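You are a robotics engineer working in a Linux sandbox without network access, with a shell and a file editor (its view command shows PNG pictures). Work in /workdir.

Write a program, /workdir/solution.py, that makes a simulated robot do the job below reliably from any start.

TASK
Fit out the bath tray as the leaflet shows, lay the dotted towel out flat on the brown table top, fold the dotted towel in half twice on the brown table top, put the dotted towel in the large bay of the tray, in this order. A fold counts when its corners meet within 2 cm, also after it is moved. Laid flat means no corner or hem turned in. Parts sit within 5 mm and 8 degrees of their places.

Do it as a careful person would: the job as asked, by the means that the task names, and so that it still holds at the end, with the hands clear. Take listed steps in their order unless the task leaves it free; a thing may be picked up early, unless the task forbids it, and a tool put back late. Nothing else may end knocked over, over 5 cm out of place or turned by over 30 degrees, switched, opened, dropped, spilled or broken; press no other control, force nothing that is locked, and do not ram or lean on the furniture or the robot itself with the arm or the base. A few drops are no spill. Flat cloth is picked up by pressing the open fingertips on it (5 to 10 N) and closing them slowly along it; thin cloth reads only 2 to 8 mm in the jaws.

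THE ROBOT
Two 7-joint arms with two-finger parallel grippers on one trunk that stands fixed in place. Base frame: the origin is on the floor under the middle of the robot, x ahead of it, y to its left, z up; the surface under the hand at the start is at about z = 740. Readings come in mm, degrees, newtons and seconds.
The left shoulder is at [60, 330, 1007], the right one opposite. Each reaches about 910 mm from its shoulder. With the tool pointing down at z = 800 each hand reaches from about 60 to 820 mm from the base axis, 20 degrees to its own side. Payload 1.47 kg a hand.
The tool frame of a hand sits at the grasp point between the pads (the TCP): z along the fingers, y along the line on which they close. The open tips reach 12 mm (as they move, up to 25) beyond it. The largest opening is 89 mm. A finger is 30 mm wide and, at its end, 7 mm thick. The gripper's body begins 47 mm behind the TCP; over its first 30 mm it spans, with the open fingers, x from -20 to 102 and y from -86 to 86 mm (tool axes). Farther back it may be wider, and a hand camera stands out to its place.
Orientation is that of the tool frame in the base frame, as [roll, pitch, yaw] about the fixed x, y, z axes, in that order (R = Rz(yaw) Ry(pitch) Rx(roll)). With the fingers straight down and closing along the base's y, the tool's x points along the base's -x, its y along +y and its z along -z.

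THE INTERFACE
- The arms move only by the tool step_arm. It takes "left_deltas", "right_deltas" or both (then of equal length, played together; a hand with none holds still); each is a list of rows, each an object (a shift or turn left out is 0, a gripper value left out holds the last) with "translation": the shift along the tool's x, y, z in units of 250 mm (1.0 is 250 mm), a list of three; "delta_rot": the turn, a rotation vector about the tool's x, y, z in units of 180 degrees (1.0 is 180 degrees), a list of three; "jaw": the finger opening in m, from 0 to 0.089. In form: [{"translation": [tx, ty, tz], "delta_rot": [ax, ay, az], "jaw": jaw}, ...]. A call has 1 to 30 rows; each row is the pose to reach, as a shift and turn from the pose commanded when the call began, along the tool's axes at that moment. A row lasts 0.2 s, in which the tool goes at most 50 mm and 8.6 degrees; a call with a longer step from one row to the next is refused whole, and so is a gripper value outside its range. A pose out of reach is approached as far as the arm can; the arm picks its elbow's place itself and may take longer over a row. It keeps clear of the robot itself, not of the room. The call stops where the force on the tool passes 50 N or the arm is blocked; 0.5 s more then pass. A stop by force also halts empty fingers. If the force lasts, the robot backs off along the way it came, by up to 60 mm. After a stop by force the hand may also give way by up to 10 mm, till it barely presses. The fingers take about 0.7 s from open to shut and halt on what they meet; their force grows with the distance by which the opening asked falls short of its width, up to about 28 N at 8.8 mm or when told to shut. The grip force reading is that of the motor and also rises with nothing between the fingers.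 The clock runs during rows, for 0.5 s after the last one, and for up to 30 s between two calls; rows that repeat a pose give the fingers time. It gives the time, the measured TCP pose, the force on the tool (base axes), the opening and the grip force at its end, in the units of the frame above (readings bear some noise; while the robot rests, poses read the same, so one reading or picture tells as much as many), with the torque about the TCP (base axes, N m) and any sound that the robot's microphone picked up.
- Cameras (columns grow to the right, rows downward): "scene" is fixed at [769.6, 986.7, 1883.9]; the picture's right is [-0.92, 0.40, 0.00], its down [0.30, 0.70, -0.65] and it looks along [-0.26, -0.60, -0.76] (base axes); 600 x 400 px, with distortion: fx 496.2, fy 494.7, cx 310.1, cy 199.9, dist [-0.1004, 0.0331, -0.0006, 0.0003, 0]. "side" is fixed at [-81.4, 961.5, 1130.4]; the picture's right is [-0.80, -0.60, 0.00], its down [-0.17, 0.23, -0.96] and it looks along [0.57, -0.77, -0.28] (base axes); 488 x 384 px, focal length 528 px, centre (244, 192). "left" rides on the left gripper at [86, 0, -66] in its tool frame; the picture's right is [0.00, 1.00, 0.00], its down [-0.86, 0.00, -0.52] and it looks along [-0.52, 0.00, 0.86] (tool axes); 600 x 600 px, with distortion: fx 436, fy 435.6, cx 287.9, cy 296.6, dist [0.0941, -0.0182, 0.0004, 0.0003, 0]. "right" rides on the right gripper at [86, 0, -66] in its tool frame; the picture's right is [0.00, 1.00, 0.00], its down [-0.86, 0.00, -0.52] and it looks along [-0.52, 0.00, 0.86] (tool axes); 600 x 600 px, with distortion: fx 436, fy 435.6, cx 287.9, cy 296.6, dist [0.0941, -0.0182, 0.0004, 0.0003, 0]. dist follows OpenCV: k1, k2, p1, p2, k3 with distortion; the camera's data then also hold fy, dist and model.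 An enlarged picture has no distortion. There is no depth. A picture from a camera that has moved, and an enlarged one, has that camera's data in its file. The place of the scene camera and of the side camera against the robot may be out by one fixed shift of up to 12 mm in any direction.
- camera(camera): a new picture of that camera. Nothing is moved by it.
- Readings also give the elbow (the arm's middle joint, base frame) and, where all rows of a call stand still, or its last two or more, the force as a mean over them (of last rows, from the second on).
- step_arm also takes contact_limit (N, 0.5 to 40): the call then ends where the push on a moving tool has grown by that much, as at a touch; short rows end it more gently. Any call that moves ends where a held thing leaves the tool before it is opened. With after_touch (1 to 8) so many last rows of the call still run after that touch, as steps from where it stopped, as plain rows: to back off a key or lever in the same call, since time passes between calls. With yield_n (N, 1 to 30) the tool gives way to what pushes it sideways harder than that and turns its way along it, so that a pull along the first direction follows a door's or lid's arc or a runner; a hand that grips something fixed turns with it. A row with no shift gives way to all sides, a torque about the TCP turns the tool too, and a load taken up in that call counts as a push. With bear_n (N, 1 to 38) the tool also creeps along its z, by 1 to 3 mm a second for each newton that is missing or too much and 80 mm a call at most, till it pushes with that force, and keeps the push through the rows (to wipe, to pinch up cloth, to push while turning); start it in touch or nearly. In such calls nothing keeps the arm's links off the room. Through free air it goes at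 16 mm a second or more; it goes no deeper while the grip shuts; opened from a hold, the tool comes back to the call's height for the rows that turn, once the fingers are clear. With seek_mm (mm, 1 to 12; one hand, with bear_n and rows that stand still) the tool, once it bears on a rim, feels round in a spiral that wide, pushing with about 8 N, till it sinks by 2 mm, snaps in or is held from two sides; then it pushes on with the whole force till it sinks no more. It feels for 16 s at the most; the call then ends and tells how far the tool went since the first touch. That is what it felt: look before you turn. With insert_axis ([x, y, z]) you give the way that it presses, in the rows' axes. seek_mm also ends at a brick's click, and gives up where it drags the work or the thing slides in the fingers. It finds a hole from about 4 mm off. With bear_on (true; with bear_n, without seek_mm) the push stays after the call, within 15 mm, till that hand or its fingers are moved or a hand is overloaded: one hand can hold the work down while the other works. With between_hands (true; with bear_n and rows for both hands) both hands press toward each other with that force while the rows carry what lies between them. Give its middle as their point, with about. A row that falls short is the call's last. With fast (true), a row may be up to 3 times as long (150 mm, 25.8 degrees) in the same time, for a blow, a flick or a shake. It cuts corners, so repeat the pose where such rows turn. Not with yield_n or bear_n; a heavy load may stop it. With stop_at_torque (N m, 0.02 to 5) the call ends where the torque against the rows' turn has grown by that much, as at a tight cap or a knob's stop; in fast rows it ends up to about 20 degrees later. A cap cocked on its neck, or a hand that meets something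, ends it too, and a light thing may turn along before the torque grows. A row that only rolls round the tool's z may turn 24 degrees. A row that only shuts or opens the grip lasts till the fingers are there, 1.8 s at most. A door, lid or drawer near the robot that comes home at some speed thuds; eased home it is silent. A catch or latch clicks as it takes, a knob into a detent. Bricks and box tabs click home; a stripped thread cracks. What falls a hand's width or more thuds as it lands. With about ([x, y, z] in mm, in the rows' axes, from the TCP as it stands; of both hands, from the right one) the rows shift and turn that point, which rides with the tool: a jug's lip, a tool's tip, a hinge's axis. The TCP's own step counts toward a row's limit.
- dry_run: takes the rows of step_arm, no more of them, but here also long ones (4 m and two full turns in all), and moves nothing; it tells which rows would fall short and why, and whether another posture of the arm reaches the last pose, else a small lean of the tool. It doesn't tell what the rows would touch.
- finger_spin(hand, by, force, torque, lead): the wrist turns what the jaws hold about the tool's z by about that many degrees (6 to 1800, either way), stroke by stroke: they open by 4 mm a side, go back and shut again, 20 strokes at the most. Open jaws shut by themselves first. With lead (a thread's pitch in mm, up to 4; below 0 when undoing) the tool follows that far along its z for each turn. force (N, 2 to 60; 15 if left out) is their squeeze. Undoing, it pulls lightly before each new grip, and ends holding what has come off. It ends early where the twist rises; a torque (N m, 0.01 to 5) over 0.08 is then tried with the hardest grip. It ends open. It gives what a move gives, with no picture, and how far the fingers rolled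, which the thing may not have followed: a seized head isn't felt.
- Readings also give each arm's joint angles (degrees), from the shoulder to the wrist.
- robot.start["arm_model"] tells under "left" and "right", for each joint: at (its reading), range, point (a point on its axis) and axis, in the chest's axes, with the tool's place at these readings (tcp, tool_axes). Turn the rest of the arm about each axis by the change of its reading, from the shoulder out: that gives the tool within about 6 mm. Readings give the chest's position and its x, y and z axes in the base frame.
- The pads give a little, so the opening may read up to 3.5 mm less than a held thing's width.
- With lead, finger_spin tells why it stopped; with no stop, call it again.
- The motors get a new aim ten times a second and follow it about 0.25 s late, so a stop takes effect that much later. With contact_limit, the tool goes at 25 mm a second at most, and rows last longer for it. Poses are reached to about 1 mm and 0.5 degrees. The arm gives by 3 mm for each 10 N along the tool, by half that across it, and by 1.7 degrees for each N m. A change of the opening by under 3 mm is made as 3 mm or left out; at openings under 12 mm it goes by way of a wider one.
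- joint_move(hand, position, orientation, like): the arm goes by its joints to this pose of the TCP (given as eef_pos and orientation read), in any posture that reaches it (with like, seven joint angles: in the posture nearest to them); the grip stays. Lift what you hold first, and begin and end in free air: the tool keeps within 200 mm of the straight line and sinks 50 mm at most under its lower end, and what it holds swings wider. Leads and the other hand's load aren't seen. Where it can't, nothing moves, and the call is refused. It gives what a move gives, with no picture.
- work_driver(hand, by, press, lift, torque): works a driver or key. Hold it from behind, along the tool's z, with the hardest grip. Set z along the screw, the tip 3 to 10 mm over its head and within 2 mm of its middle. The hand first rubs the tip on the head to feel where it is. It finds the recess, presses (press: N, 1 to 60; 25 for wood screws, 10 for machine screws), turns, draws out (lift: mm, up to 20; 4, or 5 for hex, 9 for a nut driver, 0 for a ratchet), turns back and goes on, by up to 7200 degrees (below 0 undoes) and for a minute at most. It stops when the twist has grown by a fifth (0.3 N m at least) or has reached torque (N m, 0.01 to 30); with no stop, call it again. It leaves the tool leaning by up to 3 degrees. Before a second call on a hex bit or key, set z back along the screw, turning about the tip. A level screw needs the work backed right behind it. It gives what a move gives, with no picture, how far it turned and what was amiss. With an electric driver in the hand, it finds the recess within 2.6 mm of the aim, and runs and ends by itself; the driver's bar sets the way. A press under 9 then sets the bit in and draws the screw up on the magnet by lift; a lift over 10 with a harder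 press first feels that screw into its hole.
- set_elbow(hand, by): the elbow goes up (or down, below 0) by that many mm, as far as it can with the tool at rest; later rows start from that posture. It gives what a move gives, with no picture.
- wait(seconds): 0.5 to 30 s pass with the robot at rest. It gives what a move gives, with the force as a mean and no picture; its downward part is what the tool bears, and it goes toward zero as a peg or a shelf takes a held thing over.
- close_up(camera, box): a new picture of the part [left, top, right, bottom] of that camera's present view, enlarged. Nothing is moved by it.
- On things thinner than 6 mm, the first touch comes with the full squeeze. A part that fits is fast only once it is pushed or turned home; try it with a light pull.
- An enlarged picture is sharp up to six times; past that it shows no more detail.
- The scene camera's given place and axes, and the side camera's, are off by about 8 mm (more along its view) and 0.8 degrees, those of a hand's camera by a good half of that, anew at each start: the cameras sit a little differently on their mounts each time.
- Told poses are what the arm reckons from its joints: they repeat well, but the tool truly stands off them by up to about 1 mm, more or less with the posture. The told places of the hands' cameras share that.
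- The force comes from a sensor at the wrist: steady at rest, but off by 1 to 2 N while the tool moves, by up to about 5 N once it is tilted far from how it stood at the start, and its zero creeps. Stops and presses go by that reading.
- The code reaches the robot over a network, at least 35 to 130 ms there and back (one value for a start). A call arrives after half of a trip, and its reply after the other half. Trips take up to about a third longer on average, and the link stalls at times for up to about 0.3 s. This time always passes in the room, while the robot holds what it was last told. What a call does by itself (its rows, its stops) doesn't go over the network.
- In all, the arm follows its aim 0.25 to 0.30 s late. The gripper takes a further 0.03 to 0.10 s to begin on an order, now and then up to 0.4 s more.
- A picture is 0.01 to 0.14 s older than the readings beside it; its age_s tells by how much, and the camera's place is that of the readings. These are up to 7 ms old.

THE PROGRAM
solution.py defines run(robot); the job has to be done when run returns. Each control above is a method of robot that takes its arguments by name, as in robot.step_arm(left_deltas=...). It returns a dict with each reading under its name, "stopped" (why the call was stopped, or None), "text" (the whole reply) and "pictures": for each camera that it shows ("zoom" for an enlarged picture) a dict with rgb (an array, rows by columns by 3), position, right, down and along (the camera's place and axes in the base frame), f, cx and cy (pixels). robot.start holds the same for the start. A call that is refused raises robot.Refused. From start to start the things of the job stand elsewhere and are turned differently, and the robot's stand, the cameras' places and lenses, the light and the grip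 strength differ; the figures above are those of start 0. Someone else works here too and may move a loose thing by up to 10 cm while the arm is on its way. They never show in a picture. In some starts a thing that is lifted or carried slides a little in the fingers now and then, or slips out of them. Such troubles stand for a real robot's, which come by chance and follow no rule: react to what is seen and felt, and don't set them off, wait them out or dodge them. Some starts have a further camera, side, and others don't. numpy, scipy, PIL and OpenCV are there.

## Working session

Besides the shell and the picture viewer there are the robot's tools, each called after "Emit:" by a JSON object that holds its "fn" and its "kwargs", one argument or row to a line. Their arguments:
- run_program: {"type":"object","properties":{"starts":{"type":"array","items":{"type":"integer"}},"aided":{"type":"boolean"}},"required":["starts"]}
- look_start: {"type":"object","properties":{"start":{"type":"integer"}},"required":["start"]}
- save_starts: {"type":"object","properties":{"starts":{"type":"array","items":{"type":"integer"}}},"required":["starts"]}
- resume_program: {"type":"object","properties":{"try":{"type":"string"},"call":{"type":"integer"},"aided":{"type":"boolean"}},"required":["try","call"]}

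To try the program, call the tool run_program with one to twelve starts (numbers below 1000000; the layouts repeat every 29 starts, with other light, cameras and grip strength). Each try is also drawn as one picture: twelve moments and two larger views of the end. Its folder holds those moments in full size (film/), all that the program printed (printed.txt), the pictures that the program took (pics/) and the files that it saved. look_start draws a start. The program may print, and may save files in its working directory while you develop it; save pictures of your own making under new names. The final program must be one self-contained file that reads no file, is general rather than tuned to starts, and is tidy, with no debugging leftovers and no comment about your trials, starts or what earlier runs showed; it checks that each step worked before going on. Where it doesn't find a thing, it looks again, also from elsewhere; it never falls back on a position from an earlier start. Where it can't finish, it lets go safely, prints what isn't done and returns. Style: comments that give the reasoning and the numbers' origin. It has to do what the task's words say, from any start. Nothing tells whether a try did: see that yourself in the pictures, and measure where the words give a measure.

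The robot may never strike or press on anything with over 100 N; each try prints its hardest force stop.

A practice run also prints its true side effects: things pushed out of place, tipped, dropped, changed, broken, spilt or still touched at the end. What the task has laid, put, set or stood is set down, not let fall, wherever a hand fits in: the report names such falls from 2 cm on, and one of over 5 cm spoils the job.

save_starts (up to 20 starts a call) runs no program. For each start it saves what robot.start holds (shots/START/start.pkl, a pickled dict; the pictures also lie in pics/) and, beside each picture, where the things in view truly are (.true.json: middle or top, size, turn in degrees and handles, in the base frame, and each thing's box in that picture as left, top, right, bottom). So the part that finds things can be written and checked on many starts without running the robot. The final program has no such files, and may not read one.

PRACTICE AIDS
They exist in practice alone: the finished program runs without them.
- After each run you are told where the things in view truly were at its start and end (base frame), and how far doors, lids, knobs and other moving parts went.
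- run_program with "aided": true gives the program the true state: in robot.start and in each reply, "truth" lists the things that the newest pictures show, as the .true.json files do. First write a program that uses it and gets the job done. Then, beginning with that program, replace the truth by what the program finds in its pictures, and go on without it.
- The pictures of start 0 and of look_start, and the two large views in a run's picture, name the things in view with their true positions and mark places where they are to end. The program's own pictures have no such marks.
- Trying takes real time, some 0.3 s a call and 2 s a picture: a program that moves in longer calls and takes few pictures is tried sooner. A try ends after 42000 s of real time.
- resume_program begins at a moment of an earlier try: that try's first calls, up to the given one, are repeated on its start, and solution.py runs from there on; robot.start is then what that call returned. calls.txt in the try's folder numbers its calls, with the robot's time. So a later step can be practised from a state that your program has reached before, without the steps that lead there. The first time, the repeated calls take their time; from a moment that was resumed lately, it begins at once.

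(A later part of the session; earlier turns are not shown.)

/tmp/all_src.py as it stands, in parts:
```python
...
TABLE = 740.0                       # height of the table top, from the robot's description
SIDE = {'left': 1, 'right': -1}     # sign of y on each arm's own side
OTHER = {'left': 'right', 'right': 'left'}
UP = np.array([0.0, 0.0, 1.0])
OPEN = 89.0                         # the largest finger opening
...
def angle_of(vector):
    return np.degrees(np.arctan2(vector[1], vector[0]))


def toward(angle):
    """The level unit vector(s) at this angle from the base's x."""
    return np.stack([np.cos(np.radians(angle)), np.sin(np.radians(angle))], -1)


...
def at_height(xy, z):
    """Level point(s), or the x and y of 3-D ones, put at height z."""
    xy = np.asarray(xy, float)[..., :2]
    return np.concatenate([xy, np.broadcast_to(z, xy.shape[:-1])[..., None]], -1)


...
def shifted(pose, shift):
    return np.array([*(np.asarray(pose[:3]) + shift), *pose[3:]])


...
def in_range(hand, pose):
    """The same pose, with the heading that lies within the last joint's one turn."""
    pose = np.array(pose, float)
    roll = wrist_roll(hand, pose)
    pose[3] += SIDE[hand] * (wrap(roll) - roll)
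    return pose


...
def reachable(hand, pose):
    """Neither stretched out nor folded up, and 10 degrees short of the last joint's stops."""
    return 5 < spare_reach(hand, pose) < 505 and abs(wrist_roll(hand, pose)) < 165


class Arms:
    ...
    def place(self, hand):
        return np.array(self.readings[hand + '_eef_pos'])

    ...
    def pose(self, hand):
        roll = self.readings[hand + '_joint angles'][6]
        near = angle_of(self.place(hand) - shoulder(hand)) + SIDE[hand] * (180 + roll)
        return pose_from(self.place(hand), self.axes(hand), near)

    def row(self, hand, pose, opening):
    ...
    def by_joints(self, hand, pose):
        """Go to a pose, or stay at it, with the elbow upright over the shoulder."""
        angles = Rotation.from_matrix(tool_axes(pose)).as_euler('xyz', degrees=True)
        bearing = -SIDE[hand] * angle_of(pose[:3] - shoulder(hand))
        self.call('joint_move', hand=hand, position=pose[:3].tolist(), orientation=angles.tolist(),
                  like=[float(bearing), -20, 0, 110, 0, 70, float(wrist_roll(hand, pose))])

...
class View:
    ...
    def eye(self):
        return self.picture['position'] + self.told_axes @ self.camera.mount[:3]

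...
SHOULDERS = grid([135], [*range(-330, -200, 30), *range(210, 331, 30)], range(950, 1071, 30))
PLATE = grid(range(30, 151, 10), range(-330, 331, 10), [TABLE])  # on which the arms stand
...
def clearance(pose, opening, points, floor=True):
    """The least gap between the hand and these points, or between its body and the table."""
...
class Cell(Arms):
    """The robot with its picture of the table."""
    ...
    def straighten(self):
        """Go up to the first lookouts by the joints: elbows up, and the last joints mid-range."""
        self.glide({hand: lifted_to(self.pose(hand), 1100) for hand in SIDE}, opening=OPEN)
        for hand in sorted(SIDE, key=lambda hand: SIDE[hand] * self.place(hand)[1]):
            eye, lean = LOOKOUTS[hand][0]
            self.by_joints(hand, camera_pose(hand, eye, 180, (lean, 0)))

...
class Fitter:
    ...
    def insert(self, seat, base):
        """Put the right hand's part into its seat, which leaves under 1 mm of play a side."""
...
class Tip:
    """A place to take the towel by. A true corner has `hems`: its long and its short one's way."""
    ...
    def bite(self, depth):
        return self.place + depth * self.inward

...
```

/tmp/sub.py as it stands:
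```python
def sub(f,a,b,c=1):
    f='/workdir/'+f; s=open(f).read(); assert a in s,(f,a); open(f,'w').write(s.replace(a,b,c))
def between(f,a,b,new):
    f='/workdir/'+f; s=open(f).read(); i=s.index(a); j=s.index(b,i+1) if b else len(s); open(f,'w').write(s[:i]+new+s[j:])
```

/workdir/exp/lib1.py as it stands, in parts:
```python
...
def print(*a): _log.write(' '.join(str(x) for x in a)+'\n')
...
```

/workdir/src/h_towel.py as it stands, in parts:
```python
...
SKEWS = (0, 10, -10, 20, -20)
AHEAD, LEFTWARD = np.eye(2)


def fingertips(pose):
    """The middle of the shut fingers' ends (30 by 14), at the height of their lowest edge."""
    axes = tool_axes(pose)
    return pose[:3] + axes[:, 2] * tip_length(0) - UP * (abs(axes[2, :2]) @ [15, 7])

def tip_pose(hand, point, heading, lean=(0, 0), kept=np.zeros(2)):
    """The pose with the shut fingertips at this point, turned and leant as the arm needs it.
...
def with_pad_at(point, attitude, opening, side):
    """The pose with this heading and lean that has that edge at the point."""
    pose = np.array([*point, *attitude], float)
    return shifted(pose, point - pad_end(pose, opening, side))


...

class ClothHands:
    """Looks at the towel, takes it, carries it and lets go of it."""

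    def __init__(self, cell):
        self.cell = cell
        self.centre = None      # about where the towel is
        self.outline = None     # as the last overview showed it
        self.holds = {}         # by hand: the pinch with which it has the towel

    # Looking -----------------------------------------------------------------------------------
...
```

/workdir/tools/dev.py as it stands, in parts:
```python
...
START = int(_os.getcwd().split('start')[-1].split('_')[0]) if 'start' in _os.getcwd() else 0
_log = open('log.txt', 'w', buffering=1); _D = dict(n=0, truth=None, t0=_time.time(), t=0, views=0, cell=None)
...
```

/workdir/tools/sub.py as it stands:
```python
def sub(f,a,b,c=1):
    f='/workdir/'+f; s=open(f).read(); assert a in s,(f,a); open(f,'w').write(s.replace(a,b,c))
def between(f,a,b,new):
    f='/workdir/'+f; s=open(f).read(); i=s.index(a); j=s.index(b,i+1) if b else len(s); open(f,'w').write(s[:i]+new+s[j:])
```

```bash
cd /workdir; sed -n 1,215p src/e_cell.py; cat tools/dev.py; cat exp/r.py; cat exp/b1.py
```

```text
# ---------------------------------------------------------------------------------------------
# What stands where, and how to move and look among it
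# ---------------------------------------------------------------------------------------------

PARTS = (SOAP, DISH, GREEN, ORANGE, PLAIN, STAND)   # easiest first: each one found is masked out
SHOULDERS = grid([135], [*range(-330, -200, 30), *range(210, 331, 30)], range(950, 1071, 30))
PLATE = grid(range(30, 151, 10), range(-330, 331, 10), [TABLE])  # on which the arms stand

# Camera places and forward leans from which the hands see the table, well above the leaflet.
LOOKOUTS = {'left': [((520, 330, 1220), 20), ((420, 480, 1180), 20), ((740, 420, 1200), 26),
                     ((700, 160, 1200), 26)],
            'right': [((520, -330, 1220), 20), ((720, -200, 1200), 32)]}
MORE_LOOKOUTS = {'left': [((560, 560, 1150), 20), ((430, 120, 1150), 20), ((760, 300, 1120), 42)],
                 'right': [((500, -60, 1150), 20), ((620, -440, 1150), 26)]}


def camera_pose(hand, eye, heading, lean):
    """The pose that puts the hand's camera at `eye`."""
    pose = np.array([*eye, heading, *lean], float)
    return in_range(hand, shifted(pose, -tool_axes(pose) @ LENS))


def hand_blocks(opening):
    """Blocks round the fingertips, fingers, knuckles, body, camera and wrist (tool axes)."""
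    tip, half = tip_length(opening), opening / 2
    return np.array([[(-15, -half - 12, tip - 40), (15, half + 12, tip)],
                     [(-18, -half - 24, tip - 55), (18, half + 24, tip - 40)],
                     [(-18, -half - 42, -110), (18, half + 42, tip - 55)],
                     [(-25, -55, -110), (40, 55, -47)],
                     [(40, -27, -110), (108, 27, -47)],
                     [(-48, -48, -300), (60, 48, -110)]])


def hand_parts(pose, opening):
    """Points all over each of those blocks."""
    return [pose[:3] + grid(*np.linspace(low, high, 6).T) @ tool_axes(pose).T
            for low, high in hand_blocks(opening)]


def clearance(pose, opening, points, floor=True):
    """The least gap between the hand and these points, or between its body and the table."""
    axes, blocks = tool_axes(pose), hand_blocks(opening)
    local = (points - pose[:3]) @ axes
    outside = np.maximum(blocks[:, :1] - local, local - blocks[:, 1:])
    lowest = pose[2] + (blocks[1:] * axes[2]).min(1).sum(1).min()
    return min(norm(np.maximum(outside, 0)).min(initial=500), lowest - TABLE * floor)


class Cell(Arms):
    """The robot with its picture of the table."""

    def __init__(self, robot):
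        super().__init__(robot)
        self.cameras = {hand: Camera() for hand in SIDE}
        self.things = {}                    # by shape, as last seen
        self.loads = {}                     # by hand: the part it holds, in the tool's axes
        self.lost = {}                      # by shape: where a missing part last was
        self.leaflet = self.walls = np.empty((0, 3))
        self.heap = np.empty((0, 3))        # points over the crumpled towel
        self.table_edge = None

    # Moving ------------------------------------------------------------------------------------

    def obstacles(self, *but):
        skins = [thing.skin for shape, thing in self.things.items() if shape not in but]
        return np.vstack([SHOULDERS, self.leaflet, self.walls, *skins])

    def hand_parts(self, hand):
        return hand_parts(self.pose(hand), self.opening(hand))

    def load_at(self, hand, pose):
        load, axes = self.loads[hand], tool_axes(pose)
        return Thing(load.shape, pose[:3] + axes @ load.centre, axes @ load.axes)

    def routes(self, hand, start, goal):
        """Ways from one pose to another: straight, then ever higher and farther round.

        With a load, round is better than over: what slips from low down mostly stays standing.
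        """
        yield [goal]
        detours = ((0, 0), (-100, 0), (-50, 120), (-200, 0), (-50, 250), (80, 120), (100, 0))
        dislike = 5 if hand in self.loads else 0.5
        ways = sorted(itertools.product(detours, (0, 20, 45, 90, 150)),
                      key=lambda way: norm(way[0]) + dislike * way[1])
        for (ahead, aside), rise in ways:
            height = max(start[2], goal[2]) + rise
            first, last = lifted_to(start, height), lifted_to(goal, height)
            middle = (first[:3] + last[:3]) / 2 + [ahead, SIDE[hand] * aside, 0]
            detour = [np.array([*middle, *end[3:]]) for end in (first, last)] if ahead else []
            yield [shifted((start + goal) / 2, [ahead, SIDE[hand] * aside, rise]), goal]
            yield [first, *detour, last, goal]
            if detour:
                yield [*detour, goal]

    def travel(self, hand, goal, opening=None):
        """Go through free air, by the first route that keeps the hand and its load clear."""
        self.mind_elbow(hand)
        points = np.vstack([self.obstacles(), *self.hand_parts(OTHER[hand])])
        tree, heap = cKDTree(points), cKDTree(self.heap)
        widest = max(self.opening(hand), opening or 0)

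        def gap(pose):
            if not 2 < spare_reach(hand, pose) < 518 or abs(wrist_roll(hand, pose)) > 175:
                return -50.0
            # If need be, the towel may be brushed.
            gaps = [clearance(pose, widest, points), clearance(pose, widest, self.heap) + 2]
            if hand in self.loads:
                load = self.load_at(hand, pose)
                gaps += [tree.query(load.skin)[0].min(), heap.query(load.skin)[0].min() + 2,
                         load.skin[:, 2].min() - TABLE,
                         load.centre[0] - self.table_edge]      # never over the floor
            return min(gaps)

        start = self.pose(hand)
        ends = [(end[:3], max(gap(end) - 2, 1)) for end in (start, goal)]

        def room(pose):
            """The share of the wanted gap; that is 16, but less close to a cramped end."""
            return gap(pose) / min(16, *(had + norm(pose[:3] - end) / 10 for end, had in ends))

        best = (0, None)
        for route in self.routes(hand, start, goal):
            poses = [pose for a, b in zip([start, *route], route)
                     for pose in np.linspace(a, b, int(abs(b - a).max() / 20) + 2)[1:]]
            shares = list(itertools.takewhile(lambda share: share > best[0], map(room, poses)))
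            if len(shares) == len(poses):
                best = (min(shares), route)
            if best[0] >= 1:
                break
        if best[1] is None:
            raise Trouble(f'there is no clear way for the {hand} hand')
        self.move({hand: best[1]}, opening=opening)

    def park(self, hand):
        """Wait out on the arm's own side, out of the other hand's way and sight."""
        tray = self.things[TRAY].centre[1]
        place = at_height((380, tray - 140) if hand == 'right' else
                          (min(self.table_edge + 60, 380), max(tray + 890, 540)), 1020)
        if norm(place - self.place(hand)) > 20:
            roll = np.clip(wrist_roll(hand, self.pose(hand)), -120, 120)
            heading = angle_of(place - shoulder(hand)) + SIDE[hand] * (180 + roll)
            self.travel(hand, np.array([*place, heading, 0, 0]), OPEN)
            if abs(self.readings[hand + '_joint angles'][2]) > 25:      # the upper arm is twisted
                with contextlib.suppress(Trouble):
                    self.by_joints(hand, self.pose(hand))

    # Looking -----------------------------------------------------------------------------------

    def look(self, hand):
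        camera = self.cameras[hand]
        picture = self.call('camera', camera=hand)['pictures'][hand]
        view = View(picture, camera, self.place(hand), self.axes(hand), self.opening(hand))
        if camera.table_tones is None:
            # The upper half of the first view is mostly table, and what lies on it is paler.
            pixels = tones(blur(view.rgb[:300], 2)).reshape(-1, 3)
            camera.table_tones = np.median(pixels[pixels[:, 2] < np.quantile(pixels[:, 2], 0.7)], 0)
        return view

    def look_from(self, hand, eye, lean):
        self.travel(hand, camera_pose(hand, eye, 180, (lean, 0)), OPEN)
        return self.look(hand)

    def scan(self, hand, lookouts):
        self.park(OTHER[hand])
        return [self.look_from(hand, *lookout) for lookout in lookouts[hand]]

    def look_at(self, hand, point, distance, heading, slant=31):
        """View a point from about this heading, `slant` degrees off the vertical."""
        points = np.vstack([self.obstacles(), self.heap, *self.hand_parts(OTHER[hand])])
        changes = grid(np.arange(-180, 180, 15), (0, -15, 15, -30), (0, 60, 120))
        for spin, tip, farther in sorted(changes, key=lambda change: abs(change) @ [1, 2, 0.5]):
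            ahead = toward(heading + spin)
            way = toward(slant + tip)
            eye = point - (distance + farther) * np.array([*ahead * way[1], -way[0]])
            pose = camera_pose(hand, eye, heading + spin, ahead * (slant + tip - 31))
            if reachable(hand, pose) and clearance(pose, OPEN, points) > 20:
                self.travel(hand, pose, OPEN)
                return self.look(hand)
        raise Trouble(f'the {hand} hand cannot get a view of {np.round(point)}')

    def covers(self, shape):
        """What may hide part of this shape from a camera above, or be taken for it."""
        known = self.things.get(shape)
        top = known.skin[:, 2].max() if known else TABLE
        others = [thing.skin for thing in self.things.values() if thing.shape not in (shape, TRAY)]
        others += [self.things[TRAY].world(wall) for wall in TRAY_WALLS]
        loads = [self.load_at(hand, self.pose(hand)).skin for hand in self.loads]
        pictured = [] if known else [self.leaflet]
        return [skin for skin in others if skin[:, 2].max() > top + 3] + loads + pictured

    def recheck(self, view, shape):
        """Update a thing from this view, as it may have been moved; tells if it was found.

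        The tray's many parallel edges also match a little way off, so its place is kept while
        it still fits there.
        """
        known, covers = self.things[shape], self.covers(shape)
        if shape is TRAY:
            thing = confirm(view, known, 2, covers, STILL, 0.3)
            if is_sure(thing, 1.3):
                return True
        else:
            thing = confirm(view, known, 15, covers)
        if not is_sure(thing, 1.6):
            guess, step = known, 2.5 if shape is TRAY else 1.3
            for radius in (130, 40):
                guess = search(view, guess, radius, min(known.period / 2, 45), step, covers)
            guess = confirm(view, guess, 8, covers)
            thing = best_of([thing, guess]) if is_sure(guess) else thing
        if not is_sure(thing, 0.4 if norm(thing.centre - known.centre) < 4 else 1):
            return False
        for part in list(self.things.values()):
            if shape is TRAY and part.sunk:

# ---- development logging (never part of the final file)
import os as _os, sys as _sys, time as _time, pickle as _pickle, traceback as _tb
START = int(_os.getcwd().split('start')[-1].split('_')[0]) if 'start' in _os.getcwd() else 0
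_log = open('log.txt', 'w', buffering=1); _D = dict(n=0, truth=None, t0=_time.time(), t=0, views=0, cell=None)
np.set_printoptions(precision=1, suppress=True, linewidth=250)
_NAMES = {'bottle stand': STAND, 'blue soap dish': DISH, 'yuzu soap': SOAP, 'small body wash bottle': GREEN, 'small conditioner bottle': PLAIN, 'small shampoo bottle': ORANGE, 'cypress bath tray': TRAY}
def _s(a):
    if isinstance(a, Thing): return f'<{a.shape.name} {_s(a.centre)} y{a.yaw:.1f} t{np.degrees(np.arccos(np.clip(a.axes[2,2],-1,1))):.1f} s{a.score:.2f}>'
    if isinstance(a, (Solid, Bottle)): return a.name
    if isinstance(a, Tip): return f'<{"pt" if a.hems is None else "C" + "-+"[int(np.linalg.det(a.hems) > 0)]} {a.place[0]:.0f},{a.place[1]:.0f} a{angle_of(a.inward):.0f} s{a.score:.2f} f{a.free:.1f}>'
    if isinstance(a, Pinch): return f'{a.hand}:[{_s(a.tip)},{a.facing:.0f}] {a.opening:.0f}'
    if isinstance(a, View): return f'view{a.number}'
    if isinstance(a, np.ndarray): return f'array{a.shape}' if a.size > 24 else _s(a.tolist())
    if isinstance(a, (list, tuple)): return '[' + ','.join(_s(x) for x in a) + ']'
    if isinstance(a, dict): return '{' + ','.join(f'{_s(k)}:{_s(v)}' for k, v in a.items()) + '}'
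    if isinstance(a, (float, np.floating)): return f'{a:.1f}'
    return str(a)[:300] if not isinstance(a, str) else a
def print(*a): _log.write(f'[{_D["n"]} {_D["t"]:.0f}s {_time.time()-_D["t0"]:.0f}r] ' + ' '.join(_s(x) for x in a) + '\n')
def true(name):
    for t in _D['truth'] or ():
        if t['name'] == name or _NAMES.get(t['name']) is name: return t
def _tr(shape):
    t = true(shape)
    return f"true{_s(t['centre'])} y{t['yaw']+90} t{t['tilt']}" if t else ''
def _wrap(owner, name, after=None, quiet=False):
    f = getattr(owner, name)
    def g(self, *a, **k):
        if not quiet: print('>', name, *a, *([k] if k else []))
        r = f(self, *a, **k)
        if after: after(self, r, *a, **k)
        return r
    setattr(owner, name, g)
def _called(self, r, control, **k):
    _D['n'] += 1; _D['t'] = r.get('time_s', _D['t']); _D['cell'] = self
    if r.get('truth'): _D['truth'] = r['truth']
    if _time.time() - _D['t0'] > globals().get('LIMIT', 1e9): raise RuntimeError('dev time limit')
    if control != 'camera':
        hs = [h for h in SIDE if h + '_deltas' in k or k.get('hand') == h]
        print('  .', control[:5], *[f"{h[0]}{len(k.get(h+'_deltas',[]))} {_s(self.pose(h))} F{_s(self.force(h))} w{self.opening(h)} g{self.readings[h+'_finger_force']:.0f} q{[round(v) for v in self.readings[h+'_joint angles']]}".replace(', ', ',') for h in hs])
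        for h in getattr(self, 'loads', ()):
            t = true(self.loads[h].shape)
            if t: print('  . load off', (np.array(t['centre']) - self.load_at(h, self.pose(h)).centre) @ self.axes(h), 'tilt', t['tilt'])
    if r.get('stopped'): print('  . stopped:', r['stopped'][:90])
    if 'seek_mm' in k: print('  seek:', r['text'][-260:].replace(chr(10), ' '))
def _looked(self, v, hand):
    v.number = _D['views']; _D['views'] += 1
    _os.makedirs('views', exist_ok=True)
    pic = dict(v.picture); pic['rgb'] = cv2.imencode('.png', pic['rgb'])[1]
    _pickle.dump(dict(pic=pic, hand=hand, pos=self.place(hand), rot=self.axes(hand), w=self.opening(hand), mount=v.camera.mount, tones=v.camera.table_tones, truth=_D['truth'], n=_D['n'],
                      things={k.name: (t.centre, t.axes) for k, t in self.things.items()}, loads={h: (t.shape.name, t.centre, t.axes) for h, t in self.loads.items()}), open(f'views/{v.number}.pkl', 'wb'))
    print('  look', hand, v)
def save_state(cell):
    _pickle.dump(dict(cams={h: (c.mount, c.table_tones) for h, c in cell.cameras.items()}, things={k.name: (t.centre, t.axes) for k, t in cell.things.items()}, leaflet=cell.leaflet, heap=cell.heap, edge=cell.table_edge), open('state.pkl', 'wb'))
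def load_state(cell, f):
    s = _pickle.load(open(f, 'rb')); by = {k.name: k for k in _NAMES.values()}
    for h, (m, t) in s['cams'].items(): cell.cameras[h].mount, cell.cameras[h].table_tones = m, t
    cell.things = {by[n]: Thing(by[n], *v) for n, v in s['things'].items()}; cell.leaflet, cell.heap, cell.table_edge = s['leaflet'], s['heap'], s['edge']
_wrap(Arms, 'call', _called, True); _wrap(Cell, 'look', _looked, True)
_wrap(Cell, 'recheck', lambda s, r, v, k: print('  recheck', r, s.things[k], _tr(k)), True)
_wrap(Cell, 'matches', lambda s, r, v, k, rests: print('  matches', k, r[:4], _tr(k)), True)
_wrap(Cell, 'examine', lambda s, r, k, p: print('  examined', k, s.things.get(k), _tr(k)))
_wrap(Cell, 'survey', lambda s, r: (save_state(s), print('surveyed', {h: c.mount for h, c in s.cameras.items()}, 'edge', s.table_edge, 'leaflet', s.leaflet[[0, 29], :2], *[f'\n      {_s(t)} {_tr(k)}' for k, t in s.things.items()])))
for _n in ('pick', 'set_down', 'insert', 'plan_tipping', 'recover'): _wrap(Fitter, _n)
_wrap(Fitter, 'lower', lambda s, r, *a: print('  lowered to', r), True)
_wrap(Fitter, 'fit_out', lambda s, r: (save_state(s.cell), print('FITTED')), True)
_wrap(Fitter, 'is_seated', lambda s, r, step: print('SEATED' if r else 'NOT SEATED', s.seat(*step), _tr(step[0])), True)
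_confirm = confirm
def confirm(view, guess, radius, covers=(), freedom=RESTING, least=0.6):
    t = _confirm(view, guess, radius, covers, freedom, least)
    if freedom is not RESTING or least in (0.1, 0.4): print('  confirm', view, t, 'shift', t.centre - guess.centre, _tr(t.shape))
    return t
def _tw():
    t = true('dotted towel'); return f"{_s(np.array(t['own_corners']).astype(int))} open {t['lies_open']} top {t.get('top_z')} " + str({k: v for k, v in t.items() if k not in ('name', 'centre', 'corners', 'own_corners', 'lies_open', 'top_z', 'box')} or '') if t else ''
_wrap(Folder, 'overview', lambda s, r, *a: print('TOP', r.plan.view, f'area {r.area / LONG / SHORT:.3f}', _tw(), 'frame', np.array([t.place for t in r.frame()]).round().astype(int), 'sides', r.sides().round().astype(int), 'blunt', [round(t.missing) for t in r.frame()], 'tips', r.tips()[:4]), True)
_wrap(Folder, 'close_on', lambda s, r, p: print('PINCHED', {p.hand: s.cell.opening(p.hand)}))
_wrap(Folder, 'stretch', lambda s, r: print('STRETCHED', r, {h: s.cell.opening(h) for h in s.holds}), True)
_wrap(Folder, 'find_room', lambda s, r: (save_state(s.cell), print('ROOM', r, r - [s.cell.table_edge + SHORT, s.cell.things[TRAY].centre[1] + 143])), True)
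for _n in ('take', 'let_go', 'recover', 'spread', 'smooth', 'iron', 'slide', 'draw_out', 'lay_open', 'fold', 'fold_again', 'unfold', 'stow', 'inspect'): _wrap(Folder, _n)
#HOOKS
_run = run
def run(robot):
    _D['truth'] = robot.start.get('truth')
    try: _run(robot)
    except Exception: print(_tb.format_exc()); _sys.stdout.write('EXC\n')
    print('END')


# ---- resume experiment helpers
def resumed(robot, run):
    cell = Cell(robot); load_state(cell, f'/workdir/runs/{run}_start{START}/state.pkl'); f = Folder(cell); f.folds = 0
    f.centre = np.array(true('dotted towel')['centre'][:2], float); return cell, f
def peek(cell, tag):
    for cam in ('scene', 'left', 'right'):
        cell.call('camera', camera=cam)
        if true('dotted towel'): break
    print('PEEK', tag, _tw())
def tcorners(): return np.array(true('dotted towel')['own_corners'], float)
def stroke(cell, hand, place, inward, gap, start=60, end=-15, step=12):
    ps = [Pinch(hand, Tip(place, inward), fc, 36) for fc in (1, -1)]
    p = min(ps, key=lambda p: abs(p.pose[3] - cell.pose(hand)[3]) + 1000 * (1 - p.inward @ p.tip.inward)); h = p.pose[3]
    P = lambda d, z: tip_pose(hand, at_height(p.tip.bite(d), TABLE + z), h)
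    cell.travel(hand, P(13, 120), 0); cell.look(hand)
    cell.move({hand: [P(start, 20), P(start, gap)]}); cell.move({hand: [P(end, gap)]}, step=step); cell.move({hand: [P(end, 30), P(13, 120)]}); cell.look(hand)
def _hung(self):
    for h in self.holds: self.cell.look(h)
    self.cell.call('camera', camera='side' if 'side' in _pickle.load(open(f'/workdir/shots/{START}/start.pkl', 'rb'))['pictures'] else 'scene'); print('PEEK hung', _tw())
def closeups(f, places, z=5):
    for p in places: f.cell.look_at('left', at_height(p, TABLE + z), 200, 180, 15)
def calibrate_left(cell):
    keep = dict(cell.things); cell.look('left'); cell.look_from('left', *LOOKOUTS['left'][0]); shapes = [k for k in (DISH, SOAP, GREEN, ORANGE) if true(k)]
    for k in shapes: cell.things[k] = Thing(k, true(k)['centre'], turn(UP * (true(k)['yaw'] + 90)))
    cell.calibrate('left', cell.circle_over('left', cell.things[DISH].centre, 290), shapes); cell.things = keep; print('PEEK mount', str(cell.cameras['left'].mount.round(3).tolist())); save_state(cell)
def pk(cell, tag):
    for cam in ('scene', 'side'):
        if cam in _pickle.load(open(f'/workdir/shots/{START}/start.pkl', 'rb'))['pictures']:
            pic = cell.call('camera', camera=cam)['pictures'][cam]
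            t = true('dotted towel')
            if t:
                d = np.array(t['centre']) - pic['position']; u, v = (pic['f'] * (d @ pic[k]) / (d @ pic['along']) + pic[c] for k, c in (('right', 'cx'), ('down', 'cy'))); r = pic['f'] * ZOOM / norm(d); H, W = pic['rgb'].shape[:2]
                z = cell.call('close_up', camera=cam, box=[int(max(u - r, 0)), int(max(v - r, 0)), int(min(u + r, W)), int(min(v + r, H))])['pictures']['zoom']['rgb']
                cv2.imwrite(f'z_{tag}_{cam}.png', z[..., ::-1])
    print('PEEK', tag, _tw())
ZOOM = 220
def old_trail(hand, end, way, drop, heading, base=TABLE, thick=8, extra=60):
    marks = [(drop + extra + 25, drop + 30), (drop * .8 + extra * .6, .8 * drop), (0.42 * drop + extra * .3, 0.38 * drop), (25, thick + 14), (0, thick)]
    return [tip_pose(hand, at_height(end - back * way, base + h), heading) for back, h in marks]
def touch(cell, hand, pose):
    cell.glide({hand: shifted(pose, -4 * UP)}, step=3.5, contact_limit=3)
    p = lifted_to(pose, cell.place(hand)[2] + 0.3 * max(cell.force(hand)[2], 0)); print('PEEK touch', p[2] - tip_length(cell.opening(hand)) - TABLE); return p
def near_heading(cell, hand, point, angle, period=180):
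    hs = [in_range(hand, [*at_height(point, TABLE), angle + k, 0, 0]) for k in range(0, 360, period)]
    ok = [p for p in hs if abs(wrist_roll(hand, p)) < 155 and clearance(shifted(p, 25 * UP), 40, cell.obstacles()) > 5] or hs
    return min((p[3] for p in ok), key=lambda h: abs(h - cell.pose(hand)[3]))
def tug(cell, pts, by):
    line = unit(pts['left'] - pts['right']); P = {}
    for h in SIDE:
        P[h] = tip_pose(h, at_height(pts[h], TABLE), near_heading(cell, h, pts[h], angle_of(line), 90)); cell.travel(h, shifted(P[h], 60 * UP), 0)
    cell.move({h: shifted(P[h], 12 * UP) for h in SIDE})
    P = {h: shifted(touch(cell, h, P[h]), -2 * UP) for h in SIDE}
    cell.move({h: [shifted(P[h], [*line * SIDE[h] * d / 2, z]) for d, z in ((0, 0), (0, 0), (by, 0), (by, 0), (by, 0), (by - 6, 0), (by - 6, 0), (by - 6, 8), (by - 6, 16))] for h in SIDE}, step=9)
    cell.move({h: shifted(cell.pose(h), 70 * UP) for h in SIDE})
def iron(cell, hand, tip, start=52, press=1.8):
    h = near_heading(cell, hand, tip.place, angle_of(tip.inward) + 90); P = tip_pose(hand, at_height(tip.bite(start), TABLE), h)
    cell.travel(hand, shifted(P, 60 * UP), 0); cell.move({hand: shifted(P, 12 * UP)}); P = shifted(touch(cell, hand, P), -press * UP)
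    ops = np.r_[0, np.arange(12, 61, 12), 60]
    cell.play({hand: [shifted(P, [*-tip.inward * o / 2, tip_length(o) - tip_length(0)]) for o in ops]}, ops)
    cell.move({hand: shifted(cell.pose(hand), 110 * UP)}); cell.look(hand)
def pats(cell, spots, height):
    ways = {h: [tip_pose(h, at_height(p, height + z), cell.pose(h)[3]) for p in ps for z in (35, 8, 0, 0, 35)] for h, ps in spots.items()}
    cell.move(ways, opening=0)
def pin_stroke(cell, hand, tip, pin, press=0.4):
    o = OTHER[hand]; P = {}
    for h, pt in ((o, pin), (hand, tip.bite(55))):
        P[h] = tip_pose(h, at_height(pt, TABLE), near_heading(cell, h, pt, angle_of(tip.inward) + 90)); cell.travel(h, shifted(P[h], 60 * UP), 0)
    cell.move({h: shifted(P[h], 12 * UP) for h in SIDE})
    P = {h: touch(cell, h, P[h]) for h in SIDE}; cell.look(hand)
    for out in (25, 40, 70):
        cell.move({o: [shifted(P[o], -3.5 * UP)], hand: [shifted(P[hand], [*-tip.inward * out, -press])]}, step=7); cell.look(hand)
    cell.move({h: shifted(cell.pose(h), 70 * UP) for h in SIDE}); cell.look(hand); peek(cell, 'stroked')


_frun = Folder.run
def frun(self, *a):
    global SWING, SQUARE
    k = STARTS.index(START); SWING, SQUARE = k % 2, 1; print('SWING', SWING, 'SQUARE', SQUARE); return _frun(self, *a)
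Folder.run = frun
def _who(n=2): return [f.name for f in _tb.extract_stack()]
def _corners(): return np.array(true('dotted towel')['own_corners']).astype(int)
_carry = Folder.carry
def carry(self, ways, step=30):
    first = len(list(ways.values())[0]) > 2 and step < 33
    if first: self.cell.look(list(ways)[0]); print('PEEK held', _corners())
    _carry(self, ways, step)
    if 'stow' in _who(): self.cell.look('right')
    if step < 40: print('PEEK', 'over' if first else 'laid', _corners())
Folder.carry = carry
_let_go = Folder.let_go
def let_go(self, hand, *a):
    _let_go(self, hand, *a)
    if len(a) > 1 and not self.holds: self.cell.look(hand); print('PEEK let', hand, _corners())
Folder.let_go = let_go
_stray = Cloth.stray
def stray(self, corner):
    s = _stray(self, corner); print('  stray', s, 'mate', corner.place + s); return s
Cloth.stray = stray
_scoop = Folder.scoop
def scoop(self, way):
    cell = self.cell; _move = cell.move
    def move(ways, **k):
        if k.get('step') != 12: return _move(ways, **k)
        for part in (ways['right'][:2], ways['right'][2:]):
            _move({'right': part}, **k); cell.look('right'); print('PEEK scoop', _corners())
    cell.move = move
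    try: _scoop(self, way)
    finally: del cell.move; print('SCOOPED', cell.opening('right'))
Folder.scoop = scoop
_overview = Folder.overview
def overview(self, height=520, *a):
    cloth = _overview(self, height, *a)
    if height < 500: print('  tops', [c for c in cloth.corners() if c.score > 0.7])
    return cloth
Folder.overview = overview
STARTS = [232, 234, 235, 236, 237, 238, 240, 242, 243, 245, 246, 248]
LIMIT = 3400
```

```bash
cd /workdir; ls -t exp | head -5; cat exp/$(ls -t exp | sed -n 2p) | head -40; ls runs | grep 037; head -c 1500 runs/037_start4/log.txt; cat tools/build.sh; cat tools/mocktest.py | head -80
```

```text
b1.py
p1.py
elb.py
k2.py
k1.py


def run(robot):
    cell = Cell(robot); cell.straighten()
    cell.move({'left': np.array([380, 600, 1020, 200, 0, 0])})
    def go(tag, pose, **k):
        s = cell.glide({'right': pose}, **k); p = cell.pose('right')
        print('R', tag, pose, 'err', p - pose, 'q', np.round(cell.readings['right_joint angles']).astype(int), 'elbow', np.array(cell.readings['right_elbow']), s or '')
    cases = {0: [(195, 33, 2), (245, -107, 1), (245, 3, 1), (295, 23, 0), (295, -57, 0), (295, -157, 0)],
             1: [(345, -17, 0), (345, -157, 0), (385, -7, 0), (385, -127, 0), (345, -200, 0), (195, 33, 1)]}.get(START % 29 - 7 * (START % 29 == 7) if START % 29 == 7 else int(START % 29 == 4) or 9, [])
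    for edge, y, k in cases:
        cell.by_joints('right', np.array([400, -150, 1000, -180, 0, 0]))
        for j, pose in enumerate(scoop_way(edge, y, *SCOOPS[k])): go(f'{edge} {y} {j}', pose, opening=OPEN)
        go('lift', tip_pose('right', np.array([edge + 30, y, TABLE + 60]), -90, (SCOOPS[k][0] / 2, 0)), opening=0)
        go('lift', tip_pose('right', np.array([edge + 80, y, TABLE + 290]), -90))
    if not cases:
        for x, y in ((224, -42), (262, -182), (205, -42)):
            cell.by_joints('right', np.array([330, 200, 1000, -90, 0, 0]))
            pinch, other = [Pinch(*each, 2) for each in second_pinches(np.array([x, y]), np.array([x, y + 410.]))]
            go('hover', pinch.hover); go('low', shifted(pinch.pose, 8 * UP))
            for pose in fold_way(pinch, other, np.array([x + 20., y]), TABLE + 4, 0.35): go(f'fold {x}', pose)
            go('up', shifted(pose, 150 * UP))
037_start19
037_start4
037_start7
[1 1s 1r]   . step_ l3 [529.4,199.8,1100.5,0.0,0.0,-0.0] F[0.2,0.1,0.4] w88.8 g0 q[3,2,12,93,0,85,-164] r3 [486.0,-280.5,1099.6,-0.0,0.1,-0.0] F[0.0,-0.2,-0.2] w88.8 g0 q[71,-18,-54,105,-15,86,-161]
[2 5s 4r]   . joint l0 [461.6,330.5,1128.1,180.0,20.2,-0.0] F[0.0,0.1,0.4] w88.8 g0 q[-13,-31,10,125,7,65,-6]
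[3 9s 7r]   . joint r0 [461.8,-329.5,1128.5,-180.0,20.2,0.0] F[-0.1,0.0,0.0] w88.8 g0 q[-12,-31,9,125,7,65,-5]
[4 12s 8r]   . step_ l7 [378.8,600.3,1021.0,200.2,-0.1,-0.1] F[-0.1,0.1,0.1] w88.8 g0 q[-27,-12,-12,120,-2,71,-18]
[5 14s 10r]   . joint r0 [399.9,-150.2,1000.9,-180.1,0.0,0.0] F[0.0,0.1,0.0] w88.8 g0 q[25,-18,3,129,1,68,27]
[6 18s 13r]   . step_ r18 [325.2,-16.6,849.9,-90.1,45.0,0.2] F[0.0,-0.1,0.1] w88.8 g0 q[18,-6,45,151,-76,36,40]
[6 18s 13r] R 345 -17 0 [325.0,-17.0,850.0,-90.0,45.0,0.0] err [0.2,0.4,-0.1,-0.1,0.0,0.2] q [18,-6,45,151,-76,36,40] elbow [53.9,-293.1,1302.1] 
[7 19s 14r]   . step_ r2 [324.4,-17.4,761.1,-89.5,45.1,-0.1] F[0.2,0.2,0.3] w88.8 g0 q[20,19,44,147,-99,51,60]
[7 19s 14r] R 345 -17 1 [325.0,-17.0,761.0,-90.0,45.0,0.0] err [-0.6,-0.4,0.1,0.5,0.1,-0.1] q [20,19,44,147,-99,51,60] elbow [168.8,-251.1,1272.0] 
[8 21s 15r]   . step_ r1 [362.0,-17.2,741.3,-90.1,45.0,-0.0] F[0.2,-0.1,0.1] w88.8 g0 q[19,25,39,143,-107,52,60]
[8 21s 15r] R 345 -17 2 [362.0,-17.0,742.0,-90.0,45.0,0.0] err [0.0,-0.2,-0.7,-0.1,0.0,-0.0] q [19,25,39,143,-107,52,60] elbow [201.0,-246.1,1254.8] 
[9 22s 16r]   . step_ r1 [361.1,-16.7,779.9,-90.1,45.0,-0.0] F[0.0,-0.1,0.1#!/bin/sh
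# build.sh final | build.sh dev [experiment.py ...]
cd /workdir; mode=$1; shift
if [ "$mode" = final ]; then cat src/[a-z]_*.py > solution.py; else cat src/[a-z]_*.py "$@" tools/dev.py > solution.py; fi
python3 -m py_compile solution.py && wc -l solution.py
mkdir -p /tmp/imp && cd /tmp/imp && python3 -c "import runpy; runpy.run_path('/workdir/solution.py')"
exec(open('/workdir/tools/mock.py').read())
import traceback
np.set_printoptions(suppress=True,linewidth=200)
for k,case in CASES.items():
    if len(sys.argv)>1 and str(k) not in sys.argv[1:]: continue
    r,c=mock_cell(*case); t0=time.time(); f=Folder(c); c.view_tray=lambda: c.look_at('right', c.things[TRAY].world([-25, 95, 35]), 210, 180); print('##',k,case[:2],f.corner,f.corner-case[:2]-[320,0],'cpu %.1f'%(time.time()-t0),end=' ')
    r.towel=(f.corner+[-160,205],0.5,r.towel[2]); f.true_up=lambda *a: False
    _p=c.play
    def play(paths,op,**k):
        if sys._getframe(1).f_code.co_name=='iron': r.ironed+=len(paths)
        return _p(paths,op,**k)
    c.play=play; _i=f.iron
    def iron(e,*a,**k):
        r.ironed=0; _i(e,*a,**k)
        if r.ironed<len(e): r.log.append(f'call - ironed {r.ironed}/{len(e)}')
    f.iron=iron
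    def attempt(name,fn):
        r.log.clear()
        try: fn()
        except Exception: print('\n   FAIL',name,[x.name for x in traceback.extract_tb(sys.exc_info()[2])][2:],sys.exc_info()[1],end=''); f.holds={}; [c.glide({h:lifted_to(c.pose(h),max(900,c.place(h)[2]))}) for h in SIDE]
        seen={}; [seen.setdefault(l.split()[1],l) for l in r.log]; [print('\n   ',name,l,end='') for l in list(seen.values())[:2]]
    FULL=os.environ.get('FULL'); globals()['SQUARE']=int(os.environ.get('SQ',1))
    for sp in (440,360,270,360) if FULL else ():
        r.spans=[sp]; attempt(f'spread{sp}',f.spread)
    for h,i in (('left',1),('right',0)) if FULL else ():
        F=f.overview(520).frame(); c.park('left'); attempt('draw'+h,lambda:(f.take(Pinch(h,F[i],SIDE[h])),f.draw_out(h)))
    F=f.overview(520).frame()
    for a,b in ((0,1),(2,3)) if FULL else (): attempt(f'tug{a}{b}',lambda:f.slide({'right':F[a],'left':F[b]},{'right':[(0,-8)],'left':[(0,8)]}))
    [attempt('iron',lambda:f.iron(cs)) for cs in by_hands(F,range(4)) if FULL]
    off=np.array(eval(os.environ.get('OFF','0,0'))); r.towel=(r.towel[0]+off,0.5,r.towel[2])
    def slide(c_,s_,*a):
        _s(c_,s_,*a)
        if sys._getframe(1).f_code.co_name in ('stow','inspect'): r.towel=(r.towel[0]+s_['right'][-1],*r.towel[1:])
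        else: r.log.append(f'call slide {s_}')
    _s=f.slide; f.slide=slide; Cloth.stray=lambda s,c: np.array([-3.,2.])
    attempt('fold1',lambda:r.log.append('call spread!') if f.smooth()==f.spread else 0); r.towel=(f.corner+off+[-240,205],0.5,(160,410))
    attempt('fold2',f.fold_again); r.towel=(f.corner+off+[-240,102.5],0.5,(160,205))
    attempt('slide',f.stow); attempt('stow',lambda:r.log.append('call notstowed!') if f.stow()!=f.inspect else 0)
    r.towel=(f.centre+[0,-40],0.5,(205,160)); attempt('inspect1',f.inspect); attempt('inspect',lambda:r.log.append('call unfold!') if f.inspect() else 0)
    attempt('unfold',f.unfold)
    print(' sim',round(r.t),'cpu',round(time.time()-t0))
```

```bash
cd /workdir
cat > /tmp/e1.py <<'EOF'
import sys; sys.path.insert(0,'/workdir/tools')
from sub import sub, between
f='/workdir/src/h_towel.py'
sub(f,'''class ClothHands:
''','''class Scoop:
    """A hand's way to take cloth by its faces, where it hangs over the table's edge.

    The hand leans inward. Its lower finger goes down past the hem, in under it and up, and
    stays there while the upper one shuts. Unlike a pinch, this puts no lasting bend in the cloth
    and cannot miss a layer.
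    """

    long_side = 0

    def __init__(self, hand, tip, facing, edge, lean, depth):
        self.hand, self.tip, self.facing = hand, tip, facing
        self.edge, self.lean, self.depth = edge, lean, depth
        inward = tip.inward
        # The pad, 30 wide, keeps 5 from the table; and its face must not push the hem away.
        under = min((edge - 5 - 15 * abs(inward[1]) - tip.place[0]) / inward[0],
                    depth * np.tan(np.radians(lean)) - 3)
        self.bite = under + 3.5
        heading = in_range(hand, [*tip.place, TABLE, angle_of(inward) + 90 * facing, 0, 0])[3]
        marks = [(-8, 70, OPEN), (-8, -0.4 * depth, OPEN), (under, -depth, OPEN), (under, 0, OPEN)]
        marks += [(self.bite, 8, opening) for opening in (OPEN, *SHUTTING[:-1])]
        poses = [with_pad_at(at_height(tip.bite(along), TABLE + height), [heading, *lean * inward],
                             opening, -inward) for along, height, opening in marks]
        self.hover, self.way, self.shutting, self.pose = poses[0], poses[1:5], poses[4:], poses[-1]

    def moved(self, shift):
        return Scoop(self.hand, self.tip.moved(shift), self.facing, self.edge, self.lean, self.depth)


class ClothHands:
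''')
sub(f,'''AHEAD, LEFTWARD = np.eye(2)
''','''AHEAD, LEFTWARD = np.eye(2)
SHUTTING = np.r_[np.linspace(OPEN, 0, 14), 0, 0]    # openings, one a row, that shut the jaws slowly

# Ways to get a finger under cloth: the hand's lean, by how much a hem overhangs the table, and
# how deep the finger goes. The lesser ones are for a table close to the robot.
SCOOPS = ((45, 38, 41), (35, 30, 30), (25, 23, 20))
''')
EOF
python3 /tmp/e1.py
cat > exp/p2.py <<'EOF'


def run(robot):
    cell = Cell(robot); cell.straighten()
    k = STARTS.index(START)
    hand, ang, facing, ys = [('right', 45, -1, range(-240, 121, 40)), ('right', 45, 1, range(-240, 121, 40)), ('left', -45, -1, range(170, 531, 40)), ('right', -45, -1, range(20, 301, 40)), ('left', -45, 1, range(170, 531, 40)), ('right', 0, -1, range(-120, 201, 40))][k]
    cell.by_joints(OTHER[hand], in_range(OTHER[hand], np.array([380, SIDE[OTHER[hand]] * 560, 1020, 180, 0, 0])))
    first = True
    for y in ys:
        s = Scoop(hand, Tip(np.array([350., y]), toward(ang)), facing, 380, 45, 41)
        cell.by_joints(hand, np.array([420, y, 1000, s.hover[3], 0, 0]))
        line = ''
        for edge in (195, 245, 295, 345, 395):
            for lean, over, depth in ((45, 38, 41), (35, 30, 30), (25, 23, 20)):
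                s = Scoop(hand, Tip(np.array([edge - (min(over, 30) if ang else over), y]), toward(ang)), facing, edge, lean, depth)
                way = [s.hover, *s.way, s.pose]; ops = [OPEN] * 5 + [0]
                if k == 3:
                    p = tip_pose(hand, at_height(Tip(np.array([edge + 20., y]), toward(ang)).bite(24), TABLE + 8), s.pose[3], lean * toward(ang)); way = [shifted(p, 60 * UP), p, shifted(p, [-25, 25, 0])]; ops = [0, 0, 44]
                r = robot.dry_run(**{hand + '_deltas': [cell.row(hand, p, o) for p, o in zip(way, ops)]})
                bad = any('short' in key for key in r)
                if bad and first: print('TEXT', r['text'][:290]); first = False
                model = all(reachable(hand, p) and clearance(p, o, np.vstack([SHOULDERS, PLATE]), floor=False) > 0 for p, o in zip(way, ops))
                line += '.' if not bad and model else 'x' if bad and not model else 'B' if bad else 'm'
                if bad: _log.write(f'  why {y} {edge} {lean} ' + str([v for key, v in r.items() if 'short' in key])[:230] + '\n')
            line += ' '
        print('R', hand, ang, facing, f'{y:5d}', line)
STARTS = [261, 262, 263, 264, 265, 266]
EOF
sh tools/build.sh dev exp/p2.py
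```

```text
2690 solution.pyTraceback (most recent call last):
  File "/tmp/e1.py", line 4, in <module>
    sub(f,'''class ClothHands:
    ~~~^^^^^^^^^^^^^^^^^^^^^^^
    ''','''class Scoop:
    ^^^^^^^^^^^^^^^^^^^
    ...<28 lines>...
    class ClothHands:
    ^^^^^^^^^^^^^^^^^
    ''')
    ^^^^
  File "/workdir/tools/sub.py", line 2, in sub
    f='/workdir/'+f; s=open(f).read(); assert a in s,(f,a); open(f,'w').write(s.replace(a,b,c))
                       ~~~~^^^
FileNotFoundError: [Errno 2] No such file or directory: '/workdir//workdir/src/h_towel.py'
```

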